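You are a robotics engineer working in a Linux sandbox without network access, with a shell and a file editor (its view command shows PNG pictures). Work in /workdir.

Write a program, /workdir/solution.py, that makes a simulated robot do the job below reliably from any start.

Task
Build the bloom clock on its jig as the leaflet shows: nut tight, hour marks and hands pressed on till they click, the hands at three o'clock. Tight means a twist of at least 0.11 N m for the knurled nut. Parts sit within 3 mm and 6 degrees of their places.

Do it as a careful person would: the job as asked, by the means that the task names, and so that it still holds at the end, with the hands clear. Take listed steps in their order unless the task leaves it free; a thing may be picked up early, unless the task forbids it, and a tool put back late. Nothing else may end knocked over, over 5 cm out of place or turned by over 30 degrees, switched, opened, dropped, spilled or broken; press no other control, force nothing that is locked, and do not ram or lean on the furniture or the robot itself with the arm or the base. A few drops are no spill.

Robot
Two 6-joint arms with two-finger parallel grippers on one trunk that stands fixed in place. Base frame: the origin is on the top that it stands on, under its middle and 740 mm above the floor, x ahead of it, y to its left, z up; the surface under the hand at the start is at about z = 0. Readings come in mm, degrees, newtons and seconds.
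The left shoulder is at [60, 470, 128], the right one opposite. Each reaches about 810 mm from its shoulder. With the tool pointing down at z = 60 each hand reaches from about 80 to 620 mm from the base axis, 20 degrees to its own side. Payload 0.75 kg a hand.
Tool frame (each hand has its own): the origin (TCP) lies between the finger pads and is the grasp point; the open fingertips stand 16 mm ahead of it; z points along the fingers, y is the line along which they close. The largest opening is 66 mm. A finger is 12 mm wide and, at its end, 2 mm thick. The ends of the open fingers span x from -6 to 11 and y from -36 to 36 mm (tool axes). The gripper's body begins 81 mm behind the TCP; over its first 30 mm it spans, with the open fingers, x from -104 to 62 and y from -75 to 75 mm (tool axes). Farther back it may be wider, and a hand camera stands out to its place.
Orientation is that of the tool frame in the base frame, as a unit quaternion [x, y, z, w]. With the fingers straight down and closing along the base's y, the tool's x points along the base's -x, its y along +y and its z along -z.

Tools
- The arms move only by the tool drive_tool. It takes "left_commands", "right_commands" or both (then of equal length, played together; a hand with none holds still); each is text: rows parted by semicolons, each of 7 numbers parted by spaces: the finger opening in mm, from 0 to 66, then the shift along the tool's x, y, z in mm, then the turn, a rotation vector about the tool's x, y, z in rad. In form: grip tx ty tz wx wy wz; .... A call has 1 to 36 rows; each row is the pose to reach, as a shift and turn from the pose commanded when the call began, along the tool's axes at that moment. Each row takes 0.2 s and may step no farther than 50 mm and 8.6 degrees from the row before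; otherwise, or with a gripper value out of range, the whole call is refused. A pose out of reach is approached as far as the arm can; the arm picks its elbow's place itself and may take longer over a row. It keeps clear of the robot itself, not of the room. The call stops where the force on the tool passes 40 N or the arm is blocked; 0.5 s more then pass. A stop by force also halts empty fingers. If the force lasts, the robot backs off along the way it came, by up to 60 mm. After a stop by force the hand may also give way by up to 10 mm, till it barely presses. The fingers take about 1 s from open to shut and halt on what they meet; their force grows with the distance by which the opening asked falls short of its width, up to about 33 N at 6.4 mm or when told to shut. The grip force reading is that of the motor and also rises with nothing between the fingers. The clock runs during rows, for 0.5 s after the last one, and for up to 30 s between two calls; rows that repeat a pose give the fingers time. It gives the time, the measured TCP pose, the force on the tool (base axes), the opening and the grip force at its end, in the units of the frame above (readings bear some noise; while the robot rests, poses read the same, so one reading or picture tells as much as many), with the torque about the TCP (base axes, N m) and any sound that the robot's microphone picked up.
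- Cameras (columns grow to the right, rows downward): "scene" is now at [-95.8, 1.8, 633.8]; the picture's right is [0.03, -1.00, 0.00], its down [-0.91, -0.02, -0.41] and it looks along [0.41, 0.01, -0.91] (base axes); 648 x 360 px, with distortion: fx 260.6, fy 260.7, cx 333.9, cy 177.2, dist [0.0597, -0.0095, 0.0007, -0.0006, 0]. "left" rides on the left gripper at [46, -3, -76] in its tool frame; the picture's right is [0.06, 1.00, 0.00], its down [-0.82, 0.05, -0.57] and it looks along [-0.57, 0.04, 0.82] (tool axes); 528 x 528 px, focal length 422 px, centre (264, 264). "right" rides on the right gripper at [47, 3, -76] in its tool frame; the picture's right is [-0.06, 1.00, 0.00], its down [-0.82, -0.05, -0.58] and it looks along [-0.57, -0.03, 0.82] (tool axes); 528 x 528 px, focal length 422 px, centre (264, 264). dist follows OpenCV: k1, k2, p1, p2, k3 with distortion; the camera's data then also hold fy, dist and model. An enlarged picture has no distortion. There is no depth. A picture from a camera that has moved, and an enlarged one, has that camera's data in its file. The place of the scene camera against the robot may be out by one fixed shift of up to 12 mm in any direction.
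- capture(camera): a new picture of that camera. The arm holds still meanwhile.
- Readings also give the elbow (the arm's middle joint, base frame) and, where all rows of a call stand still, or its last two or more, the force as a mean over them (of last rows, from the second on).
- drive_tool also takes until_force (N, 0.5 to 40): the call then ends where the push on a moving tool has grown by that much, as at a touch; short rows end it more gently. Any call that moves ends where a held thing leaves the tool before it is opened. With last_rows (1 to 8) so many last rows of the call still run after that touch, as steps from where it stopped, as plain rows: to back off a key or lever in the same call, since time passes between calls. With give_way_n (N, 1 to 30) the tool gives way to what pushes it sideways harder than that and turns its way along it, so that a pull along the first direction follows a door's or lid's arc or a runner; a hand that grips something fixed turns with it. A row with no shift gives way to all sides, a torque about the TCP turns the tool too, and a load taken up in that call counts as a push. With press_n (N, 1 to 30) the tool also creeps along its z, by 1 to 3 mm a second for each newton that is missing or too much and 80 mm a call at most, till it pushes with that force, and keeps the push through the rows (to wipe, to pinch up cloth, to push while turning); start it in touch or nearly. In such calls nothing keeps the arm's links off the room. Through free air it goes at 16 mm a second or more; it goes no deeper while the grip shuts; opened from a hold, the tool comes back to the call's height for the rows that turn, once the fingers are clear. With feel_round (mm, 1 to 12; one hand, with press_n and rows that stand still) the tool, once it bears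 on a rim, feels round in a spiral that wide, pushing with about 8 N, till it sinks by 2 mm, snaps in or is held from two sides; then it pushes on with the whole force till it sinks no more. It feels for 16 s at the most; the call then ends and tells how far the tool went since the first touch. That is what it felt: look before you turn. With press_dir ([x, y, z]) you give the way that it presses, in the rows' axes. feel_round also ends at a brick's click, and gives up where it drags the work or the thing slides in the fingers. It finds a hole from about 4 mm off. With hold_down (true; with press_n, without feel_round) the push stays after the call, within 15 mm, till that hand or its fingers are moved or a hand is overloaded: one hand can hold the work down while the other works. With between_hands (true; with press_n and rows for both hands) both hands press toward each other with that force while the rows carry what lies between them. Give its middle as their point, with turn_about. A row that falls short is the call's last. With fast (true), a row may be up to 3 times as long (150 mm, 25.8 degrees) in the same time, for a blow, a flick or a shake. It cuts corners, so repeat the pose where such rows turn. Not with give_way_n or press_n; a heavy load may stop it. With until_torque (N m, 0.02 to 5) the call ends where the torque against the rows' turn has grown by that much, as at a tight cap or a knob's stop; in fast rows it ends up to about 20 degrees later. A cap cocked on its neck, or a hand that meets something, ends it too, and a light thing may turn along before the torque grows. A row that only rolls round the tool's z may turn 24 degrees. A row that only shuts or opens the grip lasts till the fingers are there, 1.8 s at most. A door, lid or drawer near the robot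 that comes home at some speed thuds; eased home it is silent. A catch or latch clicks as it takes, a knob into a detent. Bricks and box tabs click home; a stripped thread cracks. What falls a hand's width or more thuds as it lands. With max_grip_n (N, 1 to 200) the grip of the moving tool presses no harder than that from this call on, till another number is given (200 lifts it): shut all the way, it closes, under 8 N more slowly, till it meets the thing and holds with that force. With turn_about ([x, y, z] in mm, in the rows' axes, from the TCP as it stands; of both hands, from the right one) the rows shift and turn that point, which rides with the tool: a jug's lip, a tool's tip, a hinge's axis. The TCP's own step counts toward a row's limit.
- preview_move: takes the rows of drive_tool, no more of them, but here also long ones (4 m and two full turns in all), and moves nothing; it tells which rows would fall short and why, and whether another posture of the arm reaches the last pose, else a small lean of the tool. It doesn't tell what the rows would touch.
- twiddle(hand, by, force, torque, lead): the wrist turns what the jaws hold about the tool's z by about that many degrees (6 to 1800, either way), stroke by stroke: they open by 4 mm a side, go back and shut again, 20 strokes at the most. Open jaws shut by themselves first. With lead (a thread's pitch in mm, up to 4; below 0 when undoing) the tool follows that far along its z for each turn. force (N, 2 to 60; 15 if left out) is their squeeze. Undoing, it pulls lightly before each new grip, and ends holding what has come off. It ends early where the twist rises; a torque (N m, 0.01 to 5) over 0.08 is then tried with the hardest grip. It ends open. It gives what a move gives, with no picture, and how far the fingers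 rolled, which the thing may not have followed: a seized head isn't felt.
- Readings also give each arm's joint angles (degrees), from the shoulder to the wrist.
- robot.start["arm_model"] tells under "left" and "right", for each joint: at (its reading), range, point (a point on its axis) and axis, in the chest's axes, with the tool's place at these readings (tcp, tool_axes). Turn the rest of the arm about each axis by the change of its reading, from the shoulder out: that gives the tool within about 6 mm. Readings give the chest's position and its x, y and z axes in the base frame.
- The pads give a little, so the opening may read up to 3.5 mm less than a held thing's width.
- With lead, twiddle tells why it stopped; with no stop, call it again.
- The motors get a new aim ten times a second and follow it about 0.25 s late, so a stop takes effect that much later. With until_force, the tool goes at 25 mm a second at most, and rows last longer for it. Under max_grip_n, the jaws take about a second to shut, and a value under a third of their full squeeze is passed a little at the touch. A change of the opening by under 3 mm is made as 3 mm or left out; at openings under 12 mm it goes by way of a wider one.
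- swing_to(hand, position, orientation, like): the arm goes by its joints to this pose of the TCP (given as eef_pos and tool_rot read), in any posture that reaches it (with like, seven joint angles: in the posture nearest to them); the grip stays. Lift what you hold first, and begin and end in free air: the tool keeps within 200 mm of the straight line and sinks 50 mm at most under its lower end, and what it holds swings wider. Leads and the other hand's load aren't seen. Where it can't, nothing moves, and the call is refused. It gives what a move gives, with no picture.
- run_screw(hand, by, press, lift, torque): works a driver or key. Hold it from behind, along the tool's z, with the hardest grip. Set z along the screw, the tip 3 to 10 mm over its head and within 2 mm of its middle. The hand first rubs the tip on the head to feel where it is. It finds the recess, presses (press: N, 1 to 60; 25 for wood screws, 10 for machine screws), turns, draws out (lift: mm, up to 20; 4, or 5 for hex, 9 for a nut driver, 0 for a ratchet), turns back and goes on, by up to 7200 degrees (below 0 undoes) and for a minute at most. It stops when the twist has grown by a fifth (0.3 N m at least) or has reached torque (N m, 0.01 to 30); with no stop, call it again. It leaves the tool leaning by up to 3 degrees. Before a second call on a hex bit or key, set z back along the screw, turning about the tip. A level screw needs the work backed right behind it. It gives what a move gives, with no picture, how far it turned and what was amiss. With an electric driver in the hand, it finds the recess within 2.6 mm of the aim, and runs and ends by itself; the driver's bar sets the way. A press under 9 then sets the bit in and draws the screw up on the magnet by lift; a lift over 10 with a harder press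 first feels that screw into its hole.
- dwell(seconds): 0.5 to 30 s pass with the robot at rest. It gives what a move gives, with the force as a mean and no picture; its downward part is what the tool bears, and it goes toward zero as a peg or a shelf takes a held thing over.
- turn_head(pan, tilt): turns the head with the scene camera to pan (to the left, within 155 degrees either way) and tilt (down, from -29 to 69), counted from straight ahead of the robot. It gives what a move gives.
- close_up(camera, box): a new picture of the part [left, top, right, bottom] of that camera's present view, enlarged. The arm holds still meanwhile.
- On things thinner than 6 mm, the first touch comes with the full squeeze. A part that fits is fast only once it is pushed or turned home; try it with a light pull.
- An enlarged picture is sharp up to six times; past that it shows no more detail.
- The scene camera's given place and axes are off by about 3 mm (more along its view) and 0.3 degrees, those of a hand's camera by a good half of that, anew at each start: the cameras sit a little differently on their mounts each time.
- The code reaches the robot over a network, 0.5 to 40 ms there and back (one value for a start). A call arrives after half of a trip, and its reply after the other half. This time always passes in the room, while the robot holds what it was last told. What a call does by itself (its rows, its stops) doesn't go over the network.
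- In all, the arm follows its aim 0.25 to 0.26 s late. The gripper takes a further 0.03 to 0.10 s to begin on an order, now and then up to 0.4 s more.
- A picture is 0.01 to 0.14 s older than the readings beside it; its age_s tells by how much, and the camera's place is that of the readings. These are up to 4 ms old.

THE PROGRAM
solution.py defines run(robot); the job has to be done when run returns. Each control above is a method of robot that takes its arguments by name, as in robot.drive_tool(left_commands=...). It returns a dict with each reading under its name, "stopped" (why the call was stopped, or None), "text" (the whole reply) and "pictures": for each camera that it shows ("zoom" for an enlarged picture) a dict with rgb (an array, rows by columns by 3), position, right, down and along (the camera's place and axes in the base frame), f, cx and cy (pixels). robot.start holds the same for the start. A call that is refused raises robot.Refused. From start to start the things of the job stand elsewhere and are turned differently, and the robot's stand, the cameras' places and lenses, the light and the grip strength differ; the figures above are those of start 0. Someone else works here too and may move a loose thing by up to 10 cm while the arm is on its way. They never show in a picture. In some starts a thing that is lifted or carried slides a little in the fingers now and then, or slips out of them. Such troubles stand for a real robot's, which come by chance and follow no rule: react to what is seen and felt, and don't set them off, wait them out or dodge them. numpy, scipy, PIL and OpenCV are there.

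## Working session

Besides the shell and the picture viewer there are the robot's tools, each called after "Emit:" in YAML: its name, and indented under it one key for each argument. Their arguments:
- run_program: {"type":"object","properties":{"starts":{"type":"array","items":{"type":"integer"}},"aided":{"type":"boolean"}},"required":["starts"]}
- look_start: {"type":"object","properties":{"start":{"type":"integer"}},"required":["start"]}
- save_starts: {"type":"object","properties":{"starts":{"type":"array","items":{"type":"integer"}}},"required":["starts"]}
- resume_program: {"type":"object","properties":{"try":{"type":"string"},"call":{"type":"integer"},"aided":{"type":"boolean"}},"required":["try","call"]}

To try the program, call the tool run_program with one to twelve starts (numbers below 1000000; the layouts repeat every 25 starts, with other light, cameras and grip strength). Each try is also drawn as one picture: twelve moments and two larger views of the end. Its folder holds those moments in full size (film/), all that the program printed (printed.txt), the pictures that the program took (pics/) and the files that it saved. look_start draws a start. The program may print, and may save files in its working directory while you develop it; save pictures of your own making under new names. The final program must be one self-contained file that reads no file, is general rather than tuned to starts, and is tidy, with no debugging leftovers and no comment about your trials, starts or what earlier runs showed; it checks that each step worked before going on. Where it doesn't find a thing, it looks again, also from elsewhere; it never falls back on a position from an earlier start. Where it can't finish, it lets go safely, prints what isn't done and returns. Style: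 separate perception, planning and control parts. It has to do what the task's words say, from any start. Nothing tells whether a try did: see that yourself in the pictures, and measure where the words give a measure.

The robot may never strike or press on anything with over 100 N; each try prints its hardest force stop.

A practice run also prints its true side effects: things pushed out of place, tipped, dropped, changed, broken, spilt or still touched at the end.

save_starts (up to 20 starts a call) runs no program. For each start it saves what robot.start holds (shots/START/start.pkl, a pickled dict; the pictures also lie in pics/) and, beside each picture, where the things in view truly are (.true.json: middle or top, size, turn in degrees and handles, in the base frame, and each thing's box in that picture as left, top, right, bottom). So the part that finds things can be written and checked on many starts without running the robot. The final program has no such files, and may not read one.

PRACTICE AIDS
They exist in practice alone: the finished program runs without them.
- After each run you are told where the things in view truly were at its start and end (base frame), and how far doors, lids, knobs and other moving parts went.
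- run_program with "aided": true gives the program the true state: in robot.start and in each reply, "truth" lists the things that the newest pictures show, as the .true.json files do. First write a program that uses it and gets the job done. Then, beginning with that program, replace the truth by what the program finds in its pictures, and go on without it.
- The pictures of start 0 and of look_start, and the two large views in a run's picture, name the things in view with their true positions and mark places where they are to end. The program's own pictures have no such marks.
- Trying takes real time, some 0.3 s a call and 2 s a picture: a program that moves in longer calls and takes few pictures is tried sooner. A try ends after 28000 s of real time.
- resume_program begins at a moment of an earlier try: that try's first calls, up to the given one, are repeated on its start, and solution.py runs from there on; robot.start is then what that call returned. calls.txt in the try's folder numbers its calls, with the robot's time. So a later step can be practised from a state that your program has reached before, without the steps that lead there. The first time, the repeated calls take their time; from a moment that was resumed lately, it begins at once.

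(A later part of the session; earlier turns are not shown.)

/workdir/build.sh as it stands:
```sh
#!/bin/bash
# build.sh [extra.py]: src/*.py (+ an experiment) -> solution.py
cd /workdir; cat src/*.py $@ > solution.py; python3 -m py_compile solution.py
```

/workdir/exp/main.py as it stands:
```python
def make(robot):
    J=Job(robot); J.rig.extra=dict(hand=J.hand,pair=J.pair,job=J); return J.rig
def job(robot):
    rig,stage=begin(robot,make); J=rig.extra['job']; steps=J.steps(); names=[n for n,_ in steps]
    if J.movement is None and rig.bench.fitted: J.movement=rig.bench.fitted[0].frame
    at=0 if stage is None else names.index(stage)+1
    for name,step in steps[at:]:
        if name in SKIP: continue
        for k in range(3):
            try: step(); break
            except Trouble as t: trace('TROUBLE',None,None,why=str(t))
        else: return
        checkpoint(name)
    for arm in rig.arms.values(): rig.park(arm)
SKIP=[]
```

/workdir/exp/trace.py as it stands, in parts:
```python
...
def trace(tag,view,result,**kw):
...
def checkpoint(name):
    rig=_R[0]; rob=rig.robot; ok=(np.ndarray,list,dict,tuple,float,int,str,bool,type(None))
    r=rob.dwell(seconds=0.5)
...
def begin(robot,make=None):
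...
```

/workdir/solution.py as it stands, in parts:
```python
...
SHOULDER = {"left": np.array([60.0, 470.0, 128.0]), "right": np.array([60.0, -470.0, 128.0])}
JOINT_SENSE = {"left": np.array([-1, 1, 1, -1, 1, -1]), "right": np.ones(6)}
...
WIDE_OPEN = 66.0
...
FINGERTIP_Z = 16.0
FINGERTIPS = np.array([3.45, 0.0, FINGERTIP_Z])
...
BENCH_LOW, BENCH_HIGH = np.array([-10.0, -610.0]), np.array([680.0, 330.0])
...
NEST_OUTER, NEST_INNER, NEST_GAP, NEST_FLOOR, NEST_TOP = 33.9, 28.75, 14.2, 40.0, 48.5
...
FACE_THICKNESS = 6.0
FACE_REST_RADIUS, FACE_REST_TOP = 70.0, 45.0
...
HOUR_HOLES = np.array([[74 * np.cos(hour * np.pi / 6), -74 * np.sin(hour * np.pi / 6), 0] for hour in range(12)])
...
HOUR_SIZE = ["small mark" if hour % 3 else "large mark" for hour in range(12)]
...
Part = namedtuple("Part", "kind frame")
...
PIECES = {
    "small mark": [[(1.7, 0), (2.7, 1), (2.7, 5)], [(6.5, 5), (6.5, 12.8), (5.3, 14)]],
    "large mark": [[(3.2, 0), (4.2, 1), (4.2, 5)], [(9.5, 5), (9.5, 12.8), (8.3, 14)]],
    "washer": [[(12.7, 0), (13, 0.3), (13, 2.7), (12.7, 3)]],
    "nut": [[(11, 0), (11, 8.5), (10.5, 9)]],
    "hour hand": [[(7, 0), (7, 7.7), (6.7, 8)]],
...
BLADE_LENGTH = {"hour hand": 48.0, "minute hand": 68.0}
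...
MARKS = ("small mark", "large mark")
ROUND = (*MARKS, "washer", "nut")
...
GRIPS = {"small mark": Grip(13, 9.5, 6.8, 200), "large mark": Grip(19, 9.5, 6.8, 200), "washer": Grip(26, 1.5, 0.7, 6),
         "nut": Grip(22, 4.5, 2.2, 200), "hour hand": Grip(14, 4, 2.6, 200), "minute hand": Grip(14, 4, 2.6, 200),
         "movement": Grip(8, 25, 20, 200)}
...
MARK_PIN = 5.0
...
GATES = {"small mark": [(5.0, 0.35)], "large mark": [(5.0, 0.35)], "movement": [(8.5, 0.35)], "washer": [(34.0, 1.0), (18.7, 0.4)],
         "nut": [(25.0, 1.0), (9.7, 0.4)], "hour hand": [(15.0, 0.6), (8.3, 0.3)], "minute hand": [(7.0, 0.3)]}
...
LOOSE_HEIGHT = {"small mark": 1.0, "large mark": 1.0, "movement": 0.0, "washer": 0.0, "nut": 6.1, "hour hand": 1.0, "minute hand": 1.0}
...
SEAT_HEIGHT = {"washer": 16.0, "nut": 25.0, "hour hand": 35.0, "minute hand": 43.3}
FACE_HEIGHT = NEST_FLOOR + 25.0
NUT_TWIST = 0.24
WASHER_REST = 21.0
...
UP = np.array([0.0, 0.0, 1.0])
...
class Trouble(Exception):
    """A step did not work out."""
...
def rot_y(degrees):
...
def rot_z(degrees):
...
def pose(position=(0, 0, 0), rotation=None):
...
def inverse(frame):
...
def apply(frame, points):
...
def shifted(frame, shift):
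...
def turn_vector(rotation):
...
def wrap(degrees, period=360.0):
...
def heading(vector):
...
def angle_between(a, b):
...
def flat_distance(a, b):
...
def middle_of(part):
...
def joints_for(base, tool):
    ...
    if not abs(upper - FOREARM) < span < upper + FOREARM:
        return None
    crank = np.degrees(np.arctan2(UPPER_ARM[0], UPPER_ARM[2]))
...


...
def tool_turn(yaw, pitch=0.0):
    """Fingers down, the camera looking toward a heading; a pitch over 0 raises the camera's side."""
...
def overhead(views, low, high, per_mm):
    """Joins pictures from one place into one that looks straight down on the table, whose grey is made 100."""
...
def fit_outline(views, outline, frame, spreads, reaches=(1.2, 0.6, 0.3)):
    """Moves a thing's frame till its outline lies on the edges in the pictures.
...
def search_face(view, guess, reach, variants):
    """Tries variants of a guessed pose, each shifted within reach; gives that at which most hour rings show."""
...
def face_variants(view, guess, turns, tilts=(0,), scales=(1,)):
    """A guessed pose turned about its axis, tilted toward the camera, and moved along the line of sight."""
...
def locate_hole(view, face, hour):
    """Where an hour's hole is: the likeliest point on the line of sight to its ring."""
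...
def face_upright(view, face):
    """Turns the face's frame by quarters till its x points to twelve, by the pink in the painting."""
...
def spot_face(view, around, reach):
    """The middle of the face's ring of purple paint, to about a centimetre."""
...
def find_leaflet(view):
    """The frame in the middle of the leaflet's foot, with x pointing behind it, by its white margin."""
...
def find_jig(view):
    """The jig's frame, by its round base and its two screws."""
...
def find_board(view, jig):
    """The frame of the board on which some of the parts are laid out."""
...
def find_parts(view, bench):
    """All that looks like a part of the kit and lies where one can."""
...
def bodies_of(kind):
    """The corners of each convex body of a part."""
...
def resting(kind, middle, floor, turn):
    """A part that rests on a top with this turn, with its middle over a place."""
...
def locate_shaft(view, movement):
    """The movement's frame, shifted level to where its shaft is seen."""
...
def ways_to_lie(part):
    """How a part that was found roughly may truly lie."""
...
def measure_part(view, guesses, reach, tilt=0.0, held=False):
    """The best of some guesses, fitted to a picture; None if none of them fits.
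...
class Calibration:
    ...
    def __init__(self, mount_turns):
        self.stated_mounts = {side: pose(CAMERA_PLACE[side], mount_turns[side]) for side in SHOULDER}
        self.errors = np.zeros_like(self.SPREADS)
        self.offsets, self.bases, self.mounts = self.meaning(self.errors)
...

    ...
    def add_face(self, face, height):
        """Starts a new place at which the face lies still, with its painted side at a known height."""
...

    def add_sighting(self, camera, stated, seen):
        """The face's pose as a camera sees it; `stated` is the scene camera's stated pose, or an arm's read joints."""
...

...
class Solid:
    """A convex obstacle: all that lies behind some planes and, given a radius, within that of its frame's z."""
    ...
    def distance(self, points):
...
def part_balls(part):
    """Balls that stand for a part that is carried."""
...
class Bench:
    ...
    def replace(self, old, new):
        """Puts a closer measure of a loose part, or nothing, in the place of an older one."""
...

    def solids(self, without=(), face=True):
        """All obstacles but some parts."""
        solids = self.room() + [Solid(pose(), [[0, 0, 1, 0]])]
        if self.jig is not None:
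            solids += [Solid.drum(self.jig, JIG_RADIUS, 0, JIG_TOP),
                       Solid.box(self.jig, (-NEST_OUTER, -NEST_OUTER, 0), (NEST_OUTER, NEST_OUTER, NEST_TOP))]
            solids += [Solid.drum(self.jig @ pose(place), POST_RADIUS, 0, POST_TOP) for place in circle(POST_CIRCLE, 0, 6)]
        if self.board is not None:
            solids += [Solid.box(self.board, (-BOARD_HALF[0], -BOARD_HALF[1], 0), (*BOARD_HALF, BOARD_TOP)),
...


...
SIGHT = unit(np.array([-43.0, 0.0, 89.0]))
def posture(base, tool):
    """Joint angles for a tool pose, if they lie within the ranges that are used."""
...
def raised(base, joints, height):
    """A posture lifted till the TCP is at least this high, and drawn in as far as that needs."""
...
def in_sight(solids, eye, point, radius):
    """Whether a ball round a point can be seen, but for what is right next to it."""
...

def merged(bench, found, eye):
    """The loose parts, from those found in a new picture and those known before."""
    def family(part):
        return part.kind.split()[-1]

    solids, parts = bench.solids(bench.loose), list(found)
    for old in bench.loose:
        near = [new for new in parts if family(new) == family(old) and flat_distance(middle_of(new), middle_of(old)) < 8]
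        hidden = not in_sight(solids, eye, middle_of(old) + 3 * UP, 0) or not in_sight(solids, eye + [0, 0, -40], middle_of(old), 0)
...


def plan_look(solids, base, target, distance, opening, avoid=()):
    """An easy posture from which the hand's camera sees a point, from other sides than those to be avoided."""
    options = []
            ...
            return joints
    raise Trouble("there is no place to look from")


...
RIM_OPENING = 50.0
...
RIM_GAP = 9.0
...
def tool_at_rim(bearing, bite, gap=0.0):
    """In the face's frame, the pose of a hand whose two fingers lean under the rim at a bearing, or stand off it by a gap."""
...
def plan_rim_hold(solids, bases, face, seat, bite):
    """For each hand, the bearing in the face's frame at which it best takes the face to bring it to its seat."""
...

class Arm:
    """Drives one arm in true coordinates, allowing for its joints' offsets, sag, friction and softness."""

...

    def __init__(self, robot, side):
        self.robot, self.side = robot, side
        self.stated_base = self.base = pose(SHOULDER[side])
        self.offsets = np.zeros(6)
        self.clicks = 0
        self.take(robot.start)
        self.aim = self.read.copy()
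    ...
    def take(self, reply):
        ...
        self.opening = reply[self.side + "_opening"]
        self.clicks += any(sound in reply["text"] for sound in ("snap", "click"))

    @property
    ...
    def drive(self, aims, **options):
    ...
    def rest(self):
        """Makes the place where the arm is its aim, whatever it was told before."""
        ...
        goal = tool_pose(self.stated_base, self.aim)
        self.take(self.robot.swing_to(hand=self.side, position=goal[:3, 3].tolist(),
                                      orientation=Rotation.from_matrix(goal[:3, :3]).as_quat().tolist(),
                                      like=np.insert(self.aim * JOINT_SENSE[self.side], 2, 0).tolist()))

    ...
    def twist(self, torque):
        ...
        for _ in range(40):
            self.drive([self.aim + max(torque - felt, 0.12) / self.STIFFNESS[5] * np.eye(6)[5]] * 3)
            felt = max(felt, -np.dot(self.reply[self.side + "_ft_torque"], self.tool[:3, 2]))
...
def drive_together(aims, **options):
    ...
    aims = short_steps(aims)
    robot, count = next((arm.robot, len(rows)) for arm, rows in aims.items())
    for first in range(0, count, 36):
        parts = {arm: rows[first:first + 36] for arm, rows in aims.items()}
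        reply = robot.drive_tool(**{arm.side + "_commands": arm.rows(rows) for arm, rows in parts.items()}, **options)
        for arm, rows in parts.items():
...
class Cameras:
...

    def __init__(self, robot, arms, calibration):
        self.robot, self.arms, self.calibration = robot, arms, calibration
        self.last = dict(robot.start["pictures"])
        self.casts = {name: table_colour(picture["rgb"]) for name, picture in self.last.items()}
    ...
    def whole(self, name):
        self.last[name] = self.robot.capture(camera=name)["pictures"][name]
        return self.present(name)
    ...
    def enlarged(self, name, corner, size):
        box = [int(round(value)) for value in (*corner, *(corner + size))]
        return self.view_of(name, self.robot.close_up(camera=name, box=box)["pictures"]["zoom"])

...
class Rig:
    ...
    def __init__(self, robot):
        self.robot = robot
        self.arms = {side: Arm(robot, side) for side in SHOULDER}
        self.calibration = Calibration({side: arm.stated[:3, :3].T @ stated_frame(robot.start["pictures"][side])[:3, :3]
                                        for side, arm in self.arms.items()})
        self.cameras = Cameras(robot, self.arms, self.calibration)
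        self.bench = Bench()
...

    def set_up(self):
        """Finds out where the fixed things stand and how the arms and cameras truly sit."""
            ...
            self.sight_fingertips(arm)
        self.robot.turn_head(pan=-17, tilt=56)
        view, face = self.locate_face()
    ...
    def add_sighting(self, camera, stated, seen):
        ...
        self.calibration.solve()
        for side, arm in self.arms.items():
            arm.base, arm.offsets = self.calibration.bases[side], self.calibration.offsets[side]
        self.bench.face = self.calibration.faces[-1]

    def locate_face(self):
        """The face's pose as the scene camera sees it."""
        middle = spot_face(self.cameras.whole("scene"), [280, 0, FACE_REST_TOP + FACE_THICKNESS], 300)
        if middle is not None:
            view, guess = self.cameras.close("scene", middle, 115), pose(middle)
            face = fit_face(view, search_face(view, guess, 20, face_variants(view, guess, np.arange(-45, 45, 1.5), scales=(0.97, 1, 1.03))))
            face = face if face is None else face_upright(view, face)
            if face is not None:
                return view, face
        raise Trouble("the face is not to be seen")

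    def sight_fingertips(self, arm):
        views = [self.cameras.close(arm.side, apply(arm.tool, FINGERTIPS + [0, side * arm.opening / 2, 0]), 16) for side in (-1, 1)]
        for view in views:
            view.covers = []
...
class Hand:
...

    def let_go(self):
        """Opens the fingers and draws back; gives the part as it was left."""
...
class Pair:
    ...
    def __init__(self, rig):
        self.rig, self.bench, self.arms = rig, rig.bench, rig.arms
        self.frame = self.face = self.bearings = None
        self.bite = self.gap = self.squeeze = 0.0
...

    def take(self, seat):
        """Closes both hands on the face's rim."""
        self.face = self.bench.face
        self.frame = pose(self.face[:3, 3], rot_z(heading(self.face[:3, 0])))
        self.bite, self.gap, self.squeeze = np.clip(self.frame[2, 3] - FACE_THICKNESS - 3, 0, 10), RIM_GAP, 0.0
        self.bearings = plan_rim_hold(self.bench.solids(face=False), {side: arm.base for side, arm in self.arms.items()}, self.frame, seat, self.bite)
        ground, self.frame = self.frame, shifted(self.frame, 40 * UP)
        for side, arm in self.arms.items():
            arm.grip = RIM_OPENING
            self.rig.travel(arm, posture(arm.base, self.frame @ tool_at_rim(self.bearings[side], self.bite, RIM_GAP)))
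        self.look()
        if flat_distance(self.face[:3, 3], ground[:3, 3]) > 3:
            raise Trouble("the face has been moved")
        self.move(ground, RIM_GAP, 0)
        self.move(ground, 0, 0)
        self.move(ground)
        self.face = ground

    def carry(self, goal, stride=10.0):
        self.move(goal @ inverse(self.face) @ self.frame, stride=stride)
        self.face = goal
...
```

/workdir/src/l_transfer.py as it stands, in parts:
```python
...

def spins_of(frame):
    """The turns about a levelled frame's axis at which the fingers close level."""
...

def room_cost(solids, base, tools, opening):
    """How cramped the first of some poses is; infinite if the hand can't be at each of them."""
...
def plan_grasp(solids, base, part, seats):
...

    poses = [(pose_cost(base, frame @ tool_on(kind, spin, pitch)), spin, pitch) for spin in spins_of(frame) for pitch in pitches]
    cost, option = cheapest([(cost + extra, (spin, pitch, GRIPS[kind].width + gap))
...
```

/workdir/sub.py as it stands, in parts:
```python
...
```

```bash
cd /workdir && cat > tmp/ed.py <<'E'
from sub import *
# ---- link to the robot
sub('m_arm','''class Arm:
''','''class Link:
    """Passes calls on to the robot, and counts the clicks that it hears."""

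    def __init__(self, robot):
        self.robot, self.start, self.clicks = robot, robot.start, 0

    def call(self, name, **arguments):
        try:
            reply = getattr(self.robot, name)(**arguments)
        except self.robot.Refused as refusal:
            raise Trouble(f"the robot refused a call: {refusal}") from None
        self.clicks += any("heard" in line and ("snap" in line or "click" in line) for line in reply["text"].splitlines())
        return reply


class Arm:
''')
sub('m_arm','''    def __init__(self, robot, side):
        self.robot, self.side = robot, side''','''    def __init__(self, link, side):
        self.link, self.side = link, side''')
sub('m_arm','''        self.clicks = 0
        self.take(robot.start)''','''        self.take(link.start)''')
sub('m_arm','''        self.clicks += any(sound in reply["text"] for sound in ("snap", "click"))
''','')
sub('m_arm','''        self.take(self.robot.swing_to(hand=self.side, position=goal[:3, 3].tolist(),
                                      orientation=Rotation.from_matrix(goal[:3, :3]).as_quat().tolist(),
                                      like=np.insert(self.aim * JOINT_SENSE[self.side], 2, 0).tolist()))''','''        self.take(self.link.call("swing_to", hand=self.side, position=goal[:3, 3].tolist(),
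                                 orientation=Rotation.from_matrix(goal[:3, :3]).as_quat().tolist(),
                                 like=np.insert(self.aim * JOINT_SENSE[self.side], 2, 0).tolist()))''')
sub('m_arm','robot, count = next((arm.robot, len(rows))','link, count = next((arm.link, len(rows))')
sub('m_arm','reply = robot.drive_tool(**{','reply = link.call("drive_tool", **{')
sub('m_arm','max(torque - felt, 0.12)','max(torque - felt, 0.08)')
sub('b_dims','NUT_TWIST = 0.24','NUT_TWIST = 0.21')
sub('n_cameras','''    def __init__(self, robot, arms, calibration):
        self.robot, self.arms, self.calibration = robot, arms, calibration
        self.last = dict(robot.start["pictures"])''','''    def __init__(self, link, arms, calibration):
        self.link, self.arms, self.calibration = link, arms, calibration
        self.last = dict(link.start["pictures"])''')
sub('n_cameras','self.robot.capture(camera=name)','self.link.call("capture", camera=name)')
sub('n_cameras','self.robot.close_up(camera=name, box=box)','self.link.call("close_up", camera=name, box=box)')
sub('p_rig','''        self.robot = robot
        self.arms = {side: Arm(robot, side) for side in SHOULDER}''','''        self.link = Link(robot)
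        self.arms = {side: Arm(self.link, side) for side in SHOULDER}''')
sub('p_rig','Cameras(robot, self','Cameras(self.link, self')
sub('p_rig','self.robot.turn_head(pan=-17, tilt=56)','self.link.call("turn_head", pan=-17, tilt=56)')
sub('exp/trace.py','rob=rig.robot;','rob=rig.link.robot;')

# ---- bench
sub('k_bench','''    def solids(self, without=(), face=True):
        """All obstacles but some parts."""
        solids = self.room() + [Solid(pose(), [[0, 0, 1, 0]])]
''','''    def solids(self, without=(), face=True):
        """All obstacles but some parts."""
        return self.things(without, face) + [Solid(pose(), [[0, 0, 1, 0]])]

    def things(self, without=(), face=True):
        """The same but for the table."""
        solids = self.room()
''')
sub('l_plan','''    """An easy posture from which the hand's camera sees a point, from other sides than those to be avoided."""''','''    """An easy posture, if any, from which the hand's camera sees a point, from other sides than those to be avoided."""''')
sub('l_plan','''    raise Trouble("there is no place to look from")''','''    return None''')
sub('l_plan','''def merged(bench, found, eye):
    """The loose parts, from those found in a new picture and those known before."""
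    def family(part):
        return part.kind.split()[-1]

    solids''','''def family(kind):
    return kind.split()[-1]


def same_part(one, other):
    return family(one.kind) == family(other.kind) and flat_distance(middle_of(one), middle_of(other)) < 8


def merged(bench, found, eye):
    """The loose parts, from those found in a new picture and those known before."""
    solids''')
sub('l_plan','''if family(new) == family(old) and flat_distance(middle_of(new), middle_of(old)) < 8]''','if same_part(new, old)]')

# ---- transfers
sub('l_transfer','''def spins_of(frame):''','''def squared(held):
    """A round part in the tool frame, turned about its axis so that its y lies across the fingers."""
    if held.kind not in ROUND:
        return held
    return Part(held.kind, held.frame @ pose(rotation=rot_z(heading(held.frame[1]) - 90)))


def spins_of(frame):''')
sub('l_transfer','''def room_cost(''','''def sight_cost(kind, spin):
    """A clock hand is best held with its blade aslant away from the camera, where it shows and hides nothing."""
    aslant = abs(wrap(spin))
    return 0 if kind not in BLADE_LENGTH or 30 <= aslant <= 60 else 3 if aslant <= 90 else 12


def room_cost(''')
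sub('l_transfer','''    poses = [(pose_cost(base, frame @ tool_on(kind, spin, pitch)), spin, pitch) for spin in spins_of(frame) for pitch in pitches]''','''    poses = [(pose_cost(base, frame @ tool_on(kind, spin, pitch)) + sight_cost(kind, spin), spin, pitch)
             for spin in spins_of(frame) for pitch in pitches]''')
open('src/l_transfer.py','a').write('''

def free_spots(things, eye, count):
    """Places on the table, well apart, that are roomy, handy for the right arm and in the scene camera's sight."""
    points = np.array(list(product(range(130, 471, 20), range(-430, 31, 20), [10.0])))
    room = np.min([thing.distance(points) for thing in things], 0)
    worth = np.minimum(room, 110) - 0.15 * np.abs(np.linalg.norm((points - SHOULDER["right"])[:, :2], axis=1) - 340)
    spots = []
    for index in np.argsort(-worth):
        apart = all(flat_distance(points[index], spot) > 90 for spot in spots)
        if len(spots) < count and apart and room[index] > 35 and in_sight(things, eye, points[index], 8):
            spots.append(points[index] * [1, 1, 0])
    return spots


def plan_stopovers(bench, eye, base, kind, seats, without=()):
    """Ways to lay a part on the table from which an arm can take it on to one of the seats, with a cost each."""
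    turns = [rot_z(way) for way in range(0, 360, 60 if kind in BLADE_LENGTH else 360)]
    if kind in MARKS:
        turns += [rot_z(way) @ rot_y(90) for way in range(0, 360, 45)]
    things, solids = bench.things(without), bench.solids(without)
    parts = [resting(kind, spot, 0, turn) for spot in free_spots(things, eye, 3) for turn in turns]
    stops = [(plan_grasp(solids, base, part, seats)[0], part.frame) for part in parts
             if min(thing.distance(part_balls(part)[:, :3]).min() for thing in things) > 10]
    return [(cost, frame) for cost, frame in stops if cost < np.inf]
''')

# ---- rig
between('p_rig','    def set_up(self):','    def add_sighting','''    def make_way(self, arm=None):
        """Parks each arm but this one."""
        for other in self.arms.values():
            if other is not arm:
                self.park(other)

    def set_up(self):
        """Finds out where the fixed things stand and how the arms and cameras truly sit."""
        self.calibration.forget()
        self.adopt_calibration()
        for arm in self.arms.values():
            arm.rest()
            self.park(arm)
            self.sight_fingertips(arm)
        self.link.call("turn_head", pan=-17, tilt=56)
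        self.calibrate_scene()
        if self.bench.face_rest is None:
            self.bench.face_rest = pose(self.bench.face[:3, 3] * [1, 1, 0])
        self.survey_fixtures()
        for arm in self.arms.values():
            self.calibrate(arm, 8)
        if flat_distance(self.locate_face()[1][:3, 3], self.bench.face[:3, 3]) > 2:
            raise Trouble("the face has been moved")
        self.survey_fixtures()

    def survey_fixtures(self):
        view, bench = self.cameras.survey(), self.bench
        bench.leaflet, bench.jig = find_leaflet(view), find_jig(view)
        if bench.leaflet is None or bench.jig is None:
            raise Trouble("the jig or the leaflet is not to be seen")
        bench.board = find_board(view, bench.jig)
        bench.loose = find_parts(view, bench)

    def survey(self):
        """Looks over the bench anew; parts that were seen closely, or that are hidden now, are kept in mind."""
        self.make_way()
        view, bench = self.cameras.survey(), self.bench
        board = find_board(view, bench.jig)
        bench.board = bench.board if board is None else board
        bench.loose = merged(bench, find_parts(view, bench), view.eye)
        trace("survey", None, None, n=[sum(part.kind == kind for part in bench.loose) for kind in PIECES], board=board if board is None else [*board[:2, 3], heading(board[:3, 0])])

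    def search(self):
        """Looks over the bench with the hands' cameras, for parts that the scene camera does not make out."""
        bench = self.bench
        for y, x in product((-380, -200, -20, 160), (140, 400)):
            arm = self.arms["right" if y < 100 else "left"]
            joints = plan_look(bench.solids(), arm.base, np.array([x, y, 70.0]), 260, WIDE_OPEN)
            if joints is not None:
                self.make_way(arm)
                arm.grip = WIDE_OPEN
                self.travel(arm, joints)
                found = find_parts(overhead([self.cameras.whole(arm.side)], BENCH_LOW, BENCH_HIGH, 1.5), bench)
                bench.loose += [new for new in found if not any(same_part(new, old) for old in bench.loose)]
                trace("search", None, None, n=[sum(part.kind == kind for part in bench.loose) for kind in PIECES])

    def adopt_calibration(self):
        for side, arm in self.arms.items():
            arm.base, arm.offsets = self.calibration.bases[side], self.calibration.offsets[side]

    def calibrate_scene(self):
        """Shows the face, where it now lies, to the scene camera."""
        view, face = self.locate_face()
        self.calibration.add_face(face, min(FACE_LEVELS, key=lambda level: abs(level - face[2, 3])) if self.bench.face is not None else FACE_LEVELS[1])
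        self.add_sighting("scene", view.stated, inverse(view.frame) @ face)

''')
sub('p_rig','''        for side, arm in self.arms.items():
            arm.base, arm.offsets = self.calibration.bases[side], self.calibration.offsets[side]
        self.bench.face = self''','''        self.adopt_calibration()
        self.bench.face = self''')
between('p_rig','    def calibrate_scene','    def add_sighting','''    def calibrate_scene(self, levels=(FACE_THICKNESS, FACE_REST_TOP + FACE_THICKNESS)):
        """Shows the face to the scene camera; its painted side lies at one of these heights."""
        view, face = self.locate_face()
        self.calibration.add_face(face, min(levels, key=lambda level: abs(level - face[2, 3])))
        self.add_sighting("scene", view.stated, inverse(view.frame) @ face)

''')
between('p_rig','    def locate_face','    def sight_fingertips','''    def locate_face(self):
        """A picture of the scene camera, and the face's pose in it."""
        for height in (FACE_REST_TOP + FACE_THICKNESS, FACE_THICKNESS):
            middle = spot_face(self.cameras.whole("scene"), [280, 0, height], 300)
            if middle is not None:
                view, guess = self.cameras.close("scene", middle, 115), pose(middle)
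                variants = face_variants(view, guess, np.arange(-45, 45, 1.5), scales=(0.97, 1, 1.03))
                face = fit_face(view, search_face(view, guess, 20, variants))
                face = face if face is None else face_upright(view, face)
                if face is not None:
                    return view, face
        raise Trouble("the face is not to be seen")

''')
sub('j_calibration','''        self.errors = np.zeros_like(self.SPREADS)''','''        self.forget()

    def forget(self):
        self.errors = np.zeros_like(self.SPREADS)''')
sub('r_pair','''        self.frame = self.face = self.bearings = None''','''        self.frame = self.face = self.origin = self.bearings = None''')
between('r_pair','    def take(self, seat):','    def carry','''    def take(self, seat):
        """Closes both hands on the face's rim."""
        self.face = self.bench.face
        self.origin = pose(self.face[:3, 3], rot_z(heading(self.face[:3, 0])))
        self.bite, self.gap, self.squeeze = np.clip(self.origin[2, 3] - FACE_THICKNESS - 3, 0, 10), RIM_GAP, 0.0
        bases = {side: arm.base for side, arm in self.arms.items()}
        self.bearings = plan_rim_hold(self.bench.solids(face=False), bases, self.origin, seat, self.bite)
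        self.frame = shifted(self.origin, 40 * UP)
        for side, arm in self.arms.items():
            arm.grip = RIM_OPENING
            self.rig.travel(arm, posture(arm.base, self.frame @ tool_at_rim(self.bearings[side], self.bite, RIM_GAP)))
        self.look()
        if flat_distance(self.face[:3, 3], self.origin[:3, 3]) > 3:
            raise Trouble("the face has been moved")
        self.move(self.origin, RIM_GAP, 0)
        self.move(self.origin, 0, 0)
        self.move(self.origin)
        self.face = self.origin

''')
between('r_pair','    def let_go',None,'''    def lift(self, height):
        self.carry(shifted(self.face, (height - self.face[2, 3]) * UP))

    def let_go(self):
        self.move(self.frame, 0, 0)
        self.move(self.frame, RIM_GAP, 0)
        self.move(shifted(self.frame, 40 * UP), RIM_GAP, 0)

    def recover(self):
        """After a mishap, puts the face back where it was taken."""
        if self.squeeze > 0:
            self.lift(FACE_HEIGHT + 60)
            self.carry(shifted(self.origin, (FACE_HEIGHT + 60 - self.origin[2, 3]) * UP), 20)
            self.carry(self.origin)
            self.let_go()
''')
E
python3 tmp/ed.py
cat > src/q_hand.py <<'E'


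# ======================================================================================
# Control: taking and placing parts with one hand
# ======================================================================================

class Hand:
    """Picks parts up and sets them down, measuring them with its own camera on the way."""

    def __init__(self, rig, side):
        self.rig, self.side, self.arm, self.bench = rig, side, rig.arms[side], rig.bench
        self.held = None

    @property
    def part(self):
        """The held part in the base frame."""
        return Part(self.held.kind, self.arm.tool @ self.held.frame)

    def hold(self, part):
        self.held = squared(Part(part.kind, inverse(self.arm.tool) @ part.frame))

    def height_over(self, seat):
        return self.part.frame[2, 3] - seat[2, 3]

    def travel(self, joints):
        self.rig.make_way(self.arm)
        self.rig.travel(self.arm, joints, self.held)

    def close_view(self, point, radius):
        view = self.rig.cameras.close(self.side, point, radius)
        if self.held is not None:
            view.covers += [apply(self.part.frame, body) for body in bodies_of(self.held.kind)]
        return view

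    def view_of(self, part, spare):
        corners = apply(part.frame, np.concatenate(bodies_of(part.kind)))
        middle = (corners.min(0) + corners.max(0)) / 2
        return self.rig.cameras.close(self.side, middle, np.linalg.norm(corners - middle, axis=1).max() + spare)

    def look_at(self, point, distance, avoid=()):
        """Brings the camera to where it sees a point; tells whether there is such a place."""
        joints = plan_look(self.bench.solids(), self.arm.base, point, distance, 50, avoid)
        if joints is not None:
            self.arm.grip = 50.0
            self.travel(joints)
        return joints is not None

    def examine(self, part):
        """How a loose part lies, as seen from near by; None if it is not made out."""
        sights = []
        while len(sights) < 2 and self.look_at(middle_of(part), 185, sights):
            sights.append(self.arm.tool[:3, :3] @ SIGHT)
            view = self.view_of(part, 12)
            found = measure_part(view, ways_to_lie(part), 16 if part.kind == "movement" else 10)
            trace("examine", view, found, part=part)
            if found is not None:
                return levelled(found)
        return None

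    def grasp_for(self, part, seats):
        return plan_grasp(self.bench.solids([part]), self.arm.base, part, seats)[1]

    def pick(self, part, grasp):
        """Takes a part that has been examined, and lifts it clear."""
        arm = self.arm
        arm.grip = grasp.opening
        self.travel(posture(arm.base, backed(part.frame @ grasp.tool, HOVER)))
        view = self.view_of(part, 6)
        seen = measure_part(view, [part], 4, 0.0 if abs(part.frame[2, 2]) > 0.97 else 2.0)
        trace("hover", view, seen, part=part, lean=angle_between(arm.tool[:3, 2], -UP), pitch=angle_between(grasp.tool[:3, 2], -UP))
        self.bench.replace(part, None)
        if seen is None:
            raise Trouble(f"the {part.kind} is no longer where it was")
        tool = seen.frame @ grasp.tool
        arm.slide(backed(tool, 3))
        arm.settle(FINGERTIPS, apply(tool, FINGERTIPS), 0.45, tool[:3, 2], 0.7)
        self.hold(seen)
        arm.set_grip(0, GRIPS[part.kind].squeeze)
        trace("gripped", None, None, opening=arm.opening, off=apply(inverse(tool) @ arm.tool, FINGERTIPS) - FINGERTIPS)
        arm.slide(shifted(arm.tool, HOVER * UP))
        self.measure_held()

    def measure_held(self):
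        """Finds out how the part lies between the fingers."""
        part = self.part
        if not -4.5 < self.arm.opening - GRIPS[part.kind].width < 2:
            raise Trouble(f"the {part.kind} is not between the fingers")
        view = self.view_of(part, 8)
        seen = measure_in_fingers(view, part, self.arm.tool[:3, 1])
        trace("held", view, seen, part=part)
        if seen is None:
            raise Trouble(f"the {part.kind} has slipped")
        self.hold(seen)

    def seat_among(self, seats):
        """The best of some seats for the part as it is held, if it can be brought to any."""
        return plan_seating(self.bench.solids(), self.arm.base, self.held, seats, 2.5)[1]

    def hover(self, seats):
        """Carries the part to over the best of some seats, and tells which that is."""
        seat = self.seat_among(seats)
        if seat is None:
            raise Trouble(f"the {self.held.kind} can't be brought to its place as it is held")
        self.travel(posture(self.arm.base, hover_over(seat @ inverse(self.held.frame), GATES[self.held.kind][0][0] + 14)))
        return seat

    def set_down(self, seats):
        """Lays the part on the table."""
        seat = self.hover(seats)
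        with suppress(Trouble):
            self.measure_held()
        self.arm.slide(shifted(seat @ inverse(self.held.frame), 4 * UP))
        self.arm.sink(self.height_over(seat))
        self.bench.loose.append(self.let_go())

    def lower(self, seat):
        """Threads the part into or onto what takes it, and lets it down as far as it goes without force."""
        arm, (kind, frame) = self.arm, self.held
        for height, within in GATES[kind]:
            arm.slide(shifted(seat @ inverse(frame), (height + 3) * UP))
            arm.settle(frame[:3, 3], seat[:3, 3] + height * UP, within)
        for _ in range(3):
            arm.sink(self.height_over(seat) - LOOSE_HEIGHT[kind] + 1.5)
            trace("sunk", None, None, off=self.part.frame[:3, 3] - seat[:3, 3])
            if self.height_over(seat) < LOOSE_HEIGHT[kind] + 1.5:
                return
        raise Trouble(f"the {kind} does not go into its place")

    def press(self, point, depth, clicks):
        """Presses down with a point of the tool frame, no harder than it takes to hear one more click than so many."""
        for force in (10, 15, 20, 25, 29):
            if self.rig.link.clicks == clicks:
                self.arm.push(point, force, depth)
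        return self.rig.link.clicks > clicks

    def let_go(self):
        """Opens the fingers and draws back; gives the part as it was left."""
        part, self.held = self.part, None
        self.arm.relax()
        self.arm.set_grip(min(max(self.arm.opening, GRIPS[part.kind].width) + RELEASE, WIDE_OPEN))
        self.arm.slide(backed(self.arm.tool, HOVER))
        return part

    def stand_over(self, point, height, roll=None):
        """Brings the fingertips, straight down, to this high over a point."""
        outward = tool_turn(heading(point - self.arm.base[:3, 3]))
        joints = posture(self.arm.base, pose(point + (height + FINGERTIP_Z) * UP, outward))
        self.travel(joints if joints is None or roll is None else np.r_[joints[:5], roll])

    def grip_nut(self, nut):
        """Takes hold of the nut on its thread, with the wrist wound back; gives the nut as it is seen."""
        arm = self.arm
        arm.roll_to(-150)
        view = self.view_of(nut, 6)
        seen = measure_part(view, [nut], 4, 1.0, held=True)
        trace("nut", view, seen, part=nut)
        if seen is None:
            raise Trouble("the nut is not to be seen on its thread")
        tips = seen.frame[:3, 3] + 3.5 * UP
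        if np.linalg.norm(apply(arm.tool, FINGERTIP_Z * UP) - tips) > 5:
            arm.slide(pose(tips + (FINGERTIP_Z + 2) * UP, arm.tool[:3, :3]))
        arm.settle(FINGERTIP_Z * UP, tips, 0.5, UP, 0.8)
        arm.set_grip(0)
        return seen

    def turn_nut(self, nut, seat):
        """Gives the nut one stroke, and the final twist if it comes down on the face; gives it and whether it is tight."""
        arm, tight = self.arm, False
        nut = self.grip_nut(nut)
        begun = arm.joints[5]
        arm.drive([arm.bearing_down(1.5)])
        try:
            arm.roll_to(150, until_torque=0.07)
        except Stopped:
            height = nut.frame[2, 3] - seat[2, 3] - (arm.joints[5] - begun) / 360 * THREAD_PITCH
            trace("met", None, None, h=height)
            if height < 1.2:
                arm.drive([arm.bearing_down(1.0)])
                tight = arm.twist(NUT_TWIST) > 0.85 * NUT_TWIST
            else:
                arm.roll_to(max(arm.aim[5] - 120, -165))
        nut = Part("nut", shifted(nut.frame, (begun - arm.joints[5]) / 360 * THREAD_PITCH * UP))
        arm.relax()
        arm.set_grip(GRIPS["nut"].width + RELEASE)
        return nut, tight

    def recover(self):
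        """Gets clear after a mishap, and finds out whether anything is still between the fingers."""
        arm = self.arm
        if self.held is None and arm.grip == 0:
            arm.set_grip(min(arm.opening + RELEASE + 3, WIDE_OPEN))
        if arm.tool[2, 3] < 150:
            arm.follow([raised(arm.base, arm.joints, arm.tool[2, 3] + 45)], 10)
        if self.held is not None and arm.opening < 2:
            self.held = None
            arm.set_grip(30)
E
cat > src/s_job.py <<'E'


# ======================================================================================
# The job
# ======================================================================================

class Supply:
    """Finds the loose parts and gets them into the right hand."""

    def __init__(self, rig, hands):
        self.rig, self.bench, self.hands, self.hand = rig, rig.bench, hands, hands[0]

    def candidates(self, kind):
        """The loose parts of a kind, each looked at closely; what only seemed to be of another size comes last."""
        for part in sorted((part for part in self.bench.loose if family(part.kind) == family(kind)), key=lambda part: part.kind != kind):
            if not any(part is other for other in self.bench.examined):
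                hand = self.hand if flat_distance(part.frame[:3, 3], self.hand.arm.base[:3, 3]) < 660 else self.hands[1]
                found = hand.examine(part)
                self.bench.replace(part, found)
                part = found
            if part is not None and part.kind == kind:
                yield part

    def stopovers(self, kind, seats, without=()):
        eye = self.rig.cameras.present("scene").eye
        return plan_stopovers(self.bench, eye, self.hand.arm.base, kind, seats, without)

    def relay(self, part, seats):
        """Lays a part that can't go straight to a seat where it can; tells whether that was possible."""
        stops = self.stopovers(part.kind, seats, [part])
        for hand in self.hands:
            grasp = hand.grasp_for(part, stops)
            if grasp is not None:
                hand.pick(part, grasp)
                hand.set_down(stops)
                return True
        return False

    def take(self, kind, seats):
        """Picks a part up, or else lays one more handily."""
        for look in (self.rig.survey, self.rig.search):
            look()
            awkward = []
            for part in self.candidates(kind):
                grasp = self.hand.grasp_for(part, seats)
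                if grasp is not None:
                    self.hand.pick(part, grasp)
                    return
                awkward.append(part)
                trace("awkward", None, None, p=part.frame[:3, 3], axis=part.frame[:3, 2])
            if any(self.relay(part, seats) for part in awkward):
                return
        raise Trouble(f"no {kind} can be taken")

    def bring(self, kind, seats):
        """Gets a part into the hand and over one of some seats, and tells which."""
        hand = self.hand
        for _ in range(4):
            if hand.held is None:
                self.take(kind, seats)
            if hand.held is not None and hand.held.kind == kind and hand.seat_among(seats) is not None:
                seat = hand.hover(seats)
                hand.measure_held()
                return seat
            if hand.held is not None:
                self.put_away(hand)
        raise Trouble(f"the {kind} can't be brought to its place")

    def put_away(self, hand):
        """Lays a held part on a free spot, in any way in which it rests."""
        things, eye = self.bench.things(), self.rig.cameras.present("scene").eye
        hand.set_down([(0, part.frame) for part in ways_to_rest(hand.held.kind, things, eye)])

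    def recover(self):
        for hand in self.hands:
            hand.recover()
            if hand.held is not None:
                try:
                    hand.measure_held()
                except Trouble:
                    self.put_away(hand)
            if hand.held is not None and hand is not self.hand:
                self.put_away(hand)


class Job:
    """The steps of the leaflet. Each can be begun anew after a mishap."""

    def __init__(self, robot):
        self.rig = Rig(robot)
        self.bench, self.cameras = self.rig.bench, self.rig.cameras
        self.hand, self.pair = Hand(self.rig, "right"), Pair(self.rig)
        self.supply = Supply(self.rig, [self.hand, Hand(self.rig, "left")])
        self.movement = self.nut = None
        self.free_hours = list(range(12))

    def steps(self):
        marks = [(f"{size} {number + 1}", partial(self.fit_mark, size))
                 for size in ("large mark", "small mark") for number in range(HOUR_SIZE.count(size))]
        return [("finding the kit", self.rig.set_up), ("measuring the jig", self.measure_jig), ("movement", self.fit_movement),
                ("washer", self.fit_washer), ("face", self.fit_face), ("nut", self.fit_nut), ("tightening the nut", self.tighten_nut),
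                ("measuring the face", self.measure_face), *marks,
                ("hour hand", partial(self.fit_hand, "hour hand", 3)), ("minute hand", partial(self.fit_hand, "minute hand", 12))]

    def recover(self):
        self.pair.recover()
        self.supply.recover()

    def measure_jig(self):
        bench = self.bench
        if not self.hand.look_at(apply(bench.jig, 52 * UP), 200):
            raise Trouble("there is no place from which to look at the jig")
        view = self.hand.close_view(apply(bench.jig, 30 * UP), 110)
        jig, share, _ = fit_outline([view], jig_outline, bench.jig, (2, 2, 0.5, 0, 0, 1), (3, 1.5, 0.8, 0.4))
        trace("jig", view, jig, d=jig[:3, 3] - bench.jig[:3, 3], share=share)
        if share < 0.5:
            raise Trouble("the jig is not where it was seen")
        bench.jig = jig

    def bring_to_shaft(self, kind, turn):
        """Lets a part down over the movement's shaft; gives its seat."""
        seat = self.supply.bring(kind, [(0, pose(apply(self.movement, SEAT_HEIGHT[kind] * UP), turn))])
        self.movement = locate_shaft(self.hand.close_view(apply(self.movement, 38 * UP), 20), self.movement, SEAT_HEIGHT[kind])
        seat = pose(apply(self.movement, SEAT_HEIGHT[kind] * UP), seat[:3, :3])
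        self.hand.lower(seat)
        return seat

    def leave(self, seat, within):
        """Lets go of a part that is not pressed on, and makes sure that it lies in its seat; gives it as it is seen."""
        part = Part(self.hand.let_go().kind, seat)
        view = self.hand.view_of(part, 6)
        seen = measure_part(view, [part], 4)
        trace("left", view, seen, part=part)
        if seen is None or flat_distance(seen.frame[:3, 3], seat[:3, 3]) > within:
            raise Trouble(f"the {part.kind} does not lie in its place")
        self.bench.fitted.append(seen)
        return seen

    def fit_movement(self):
        seat = self.supply.bring("movement", [(0, pose([*self.bench.jig[:2, 3], NEST_FLOOR], self.bench.jig[:3, :3]))])
        self.hand.lower(seat)
        self.movement = self.leave(seat, 2.5).frame

    def fit_washer(self):
        self.leave(self.bring_to_shaft("washer", np.eye(3)), 2.5)

    def fit_face(self):
        pair, bench = self.pair, self.bench
        self.rig.survey()
        bench.face = self.rig.locate_face()[1]
        shaft = locate_shaft(self.cameras.close("scene", apply(self.movement, 35 * UP), 30), self.movement, FACE_HEIGHT - NEST_FLOOR)
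        seat = pose([*shaft[:2, 3], FACE_HEIGHT], bench.jig[:3, :3])
        pair.take(seat)
        pair.lift(FACE_HEIGHT + 60)
        pair.bring_to(shifted(seat, 60 * UP), 5, 20)
        pair.bring_to(shifted(seat, 32 * UP), 0.8)
        pair.bring_to(shifted(seat, 17.5 * UP), 0.5, 4)
        pair.carry(shifted(seat, -1.5 * UP), 3)
        pair.let_go()
        pair.look()
        bench.face = pair.face
        if np.linalg.norm(pair.face[:3, 3] - seat[:3, 3]) > 2.5 or np.linalg.norm(turn_vector(seat[:3, :3].T @ pair.face[:3, :3])) > 3.5:
            raise Trouble("the face does not lie in its place")
        bench.face = pose([*pair.face[:2, 3], FACE_HEIGHT], rot_z(heading(pair.face[:3, 0])))

    def fit_nut(self):
        self.nut = self.leave(shifted(self.bring_to_shaft("nut", np.eye(3)), LOOSE_HEIGHT["nut"] * UP), 3.0)

    def tighten_nut(self):
        hand, seat = self.hand, self.movement @ pose(SEAT_HEIGHT["nut"] * UP)
        hand.arm.grip = GRIPS["nut"].width + RELEASE
        hand.stand_over(self.nut.frame[:3, 3], HOVER, -150)
        for _ in range(14):
            self.nut, tight = hand.turn_nut(self.nut, seat)
            if tight:
                hand.arm.slide(backed(hand.arm.tool, HOVER))
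                self.bench.fitted = [Part("nut", seat) if part.kind == "nut" else part for part in self.bench.fitted]
                return
        raise Trouble("the nut does not come tight")

    def measure_face(self):
        """Measures the face anew now that it is fixed, and the arm against it."""
        self.rig.make_way()
        self.rig.calibrate_scene([FACE_HEIGHT])
        self.rig.calibrate(self.hand.arm, 5)
        trace("face", None, None, p=self.bench.face[:3, 3], yaw=heading(self.bench.face[:3, 0]), m=self.movement[:3, 3])
        self.movement = pose([*self.bench.face[:2, 3], NEST_FLOOR], self.movement[:3, :3])

    def press_home(self, seat, clicks):
        """Presses the held part on till it clicks, and lets go of it."""
        hand, kind = self.hand, self.hand.held.kind
        if not hand.press(hand.held.frame[:3, 3], LOOSE_HEIGHT[kind] + 1, clicks):
            raise Trouble(f"the {kind} does not click")
        trace("pushed", None, None, off=hand.part.frame[:3, 3] - seat[:3, 3])
        self.bench.fitted.append(Part(kind, seat))
        hand.let_go()

    def fit_mark(self, size):
        face = self.bench.face
        holes = {hour: face @ pose(HOUR_HOLES[hour] - MARK_PIN * UP) for hour in self.free_hours if HOUR_SIZE[hour] == size}
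        seat = self.supply.bring(size, [(0, hole) for hole in holes.values()])
        hour = min(holes, key=lambda hour: flat_distance(holes[hour][:3, 3], seat[:3, 3]))
        hole = locate_hole(self.hand.close_view(apply(face, HOUR_HOLES[hour]), 14), face, hour)
        trace("hole", None, None, hour=hour, d=hole - apply(face, HOUR_HOLES[hour]), pitch=angle_between(self.hand.held.frame[:3, 2], -UP))
        seat, clicks = pose(hole - MARK_PIN * UP, seat[:3, :3]), self.rig.link.clicks
        self.hand.lower(seat)
        self.press_home(seat, clicks)
        self.free_hours.remove(hour)

    def fit_hand(self, kind, hour):
        hand, clicks = self.hand, self.rig.link.clicks
        seat = self.bring_to_shaft(kind, rot_z(heading(self.bench.face[:3, 0]) - 30 * hour))
        if self.rig.link.clicks == clicks:
            hand.measure_held()
            if abs(wrap(heading(hand.part.frame[:3, 0]) - heading(seat[:3, 0]))) > 2.5:
                raise Trouble(f"the {kind} has turned in the fingers")
        self.press_home(seat, clicks)
        part = Part(kind, seat)
        view = hand.view_of(part, 8)
        seen = measure_in_fingers(view, part, hand.arm.tool[:3, 1])
        trace("left", view, seen, part=part)
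E
cat > tmp/ed.py <<'E'
from sub import *
between('l_transfer','def plan_stopovers',None,'''def ways_to_rest(kind, things, eye):
    """Ways to lay a part on a free spot of the table."""
    turns = [rot_z(way) for way in range(0, 360, 60 if kind in BLADE_LENGTH else 360)]
    if kind in MARKS:
        turns += [rot_z(way) @ rot_y(90) for way in range(0, 360, 45)]
    parts = [resting(kind, spot, 0, turn) for spot in free_spots(things, eye, 3) for turn in turns]
    return [part for part in parts if min(thing.distance(part_balls(part)[:, :3]).min() for thing in things) > 10]


def plan_stopovers(bench, eye, base, kind, seats, without=()):
    """Those of them from which an arm can take the part on to one of the seats, with a cost each."""
    solids = bench.solids(without)
    stops = [(plan_grasp(solids, base, part, seats)[0], part.frame) for part in ways_to_rest(kind, bench.things(without), eye)]
    return [(cost, frame) for cost, frame in stops if cost < np.inf]
''')
sub('b_dims','NUT_TWIST = 0.21','NUT_TWIST, THREAD_PITCH = 0.21, 1.0')
open('exp/main.py','w').write('''def make(robot):
    J=Job(robot); J.rig.extra=dict(hand=J.hand,lefthand=J.supply.hands[1],pair=J.pair,job=J); return J.rig
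def job(robot):
    rig,stage=begin(robot,make); J=rig.extra['job']; steps=J.steps(); names=[n for n,_ in steps]
    at=0 if stage is None else names.index(stage)+1
    for name,step in steps[at:]:
        if name in SKIP: continue
        for k in range(5):
            try:
                if k: J.recover()
                step(); break
            except Trouble as t: trace('TROUBLE',None,None,why=str(t))
        else: print('FAILED at',name); return
        checkpoint(name)
    rig.make_way(); print('done')
SKIP=[]
''')
E
python3 tmp/ed.py && ./build.sh exp/trace.py exp/main.py && python3 -m pyflakes solution.py 2>&1 | head
```

```text
python3.13: No module named pyflakes
```

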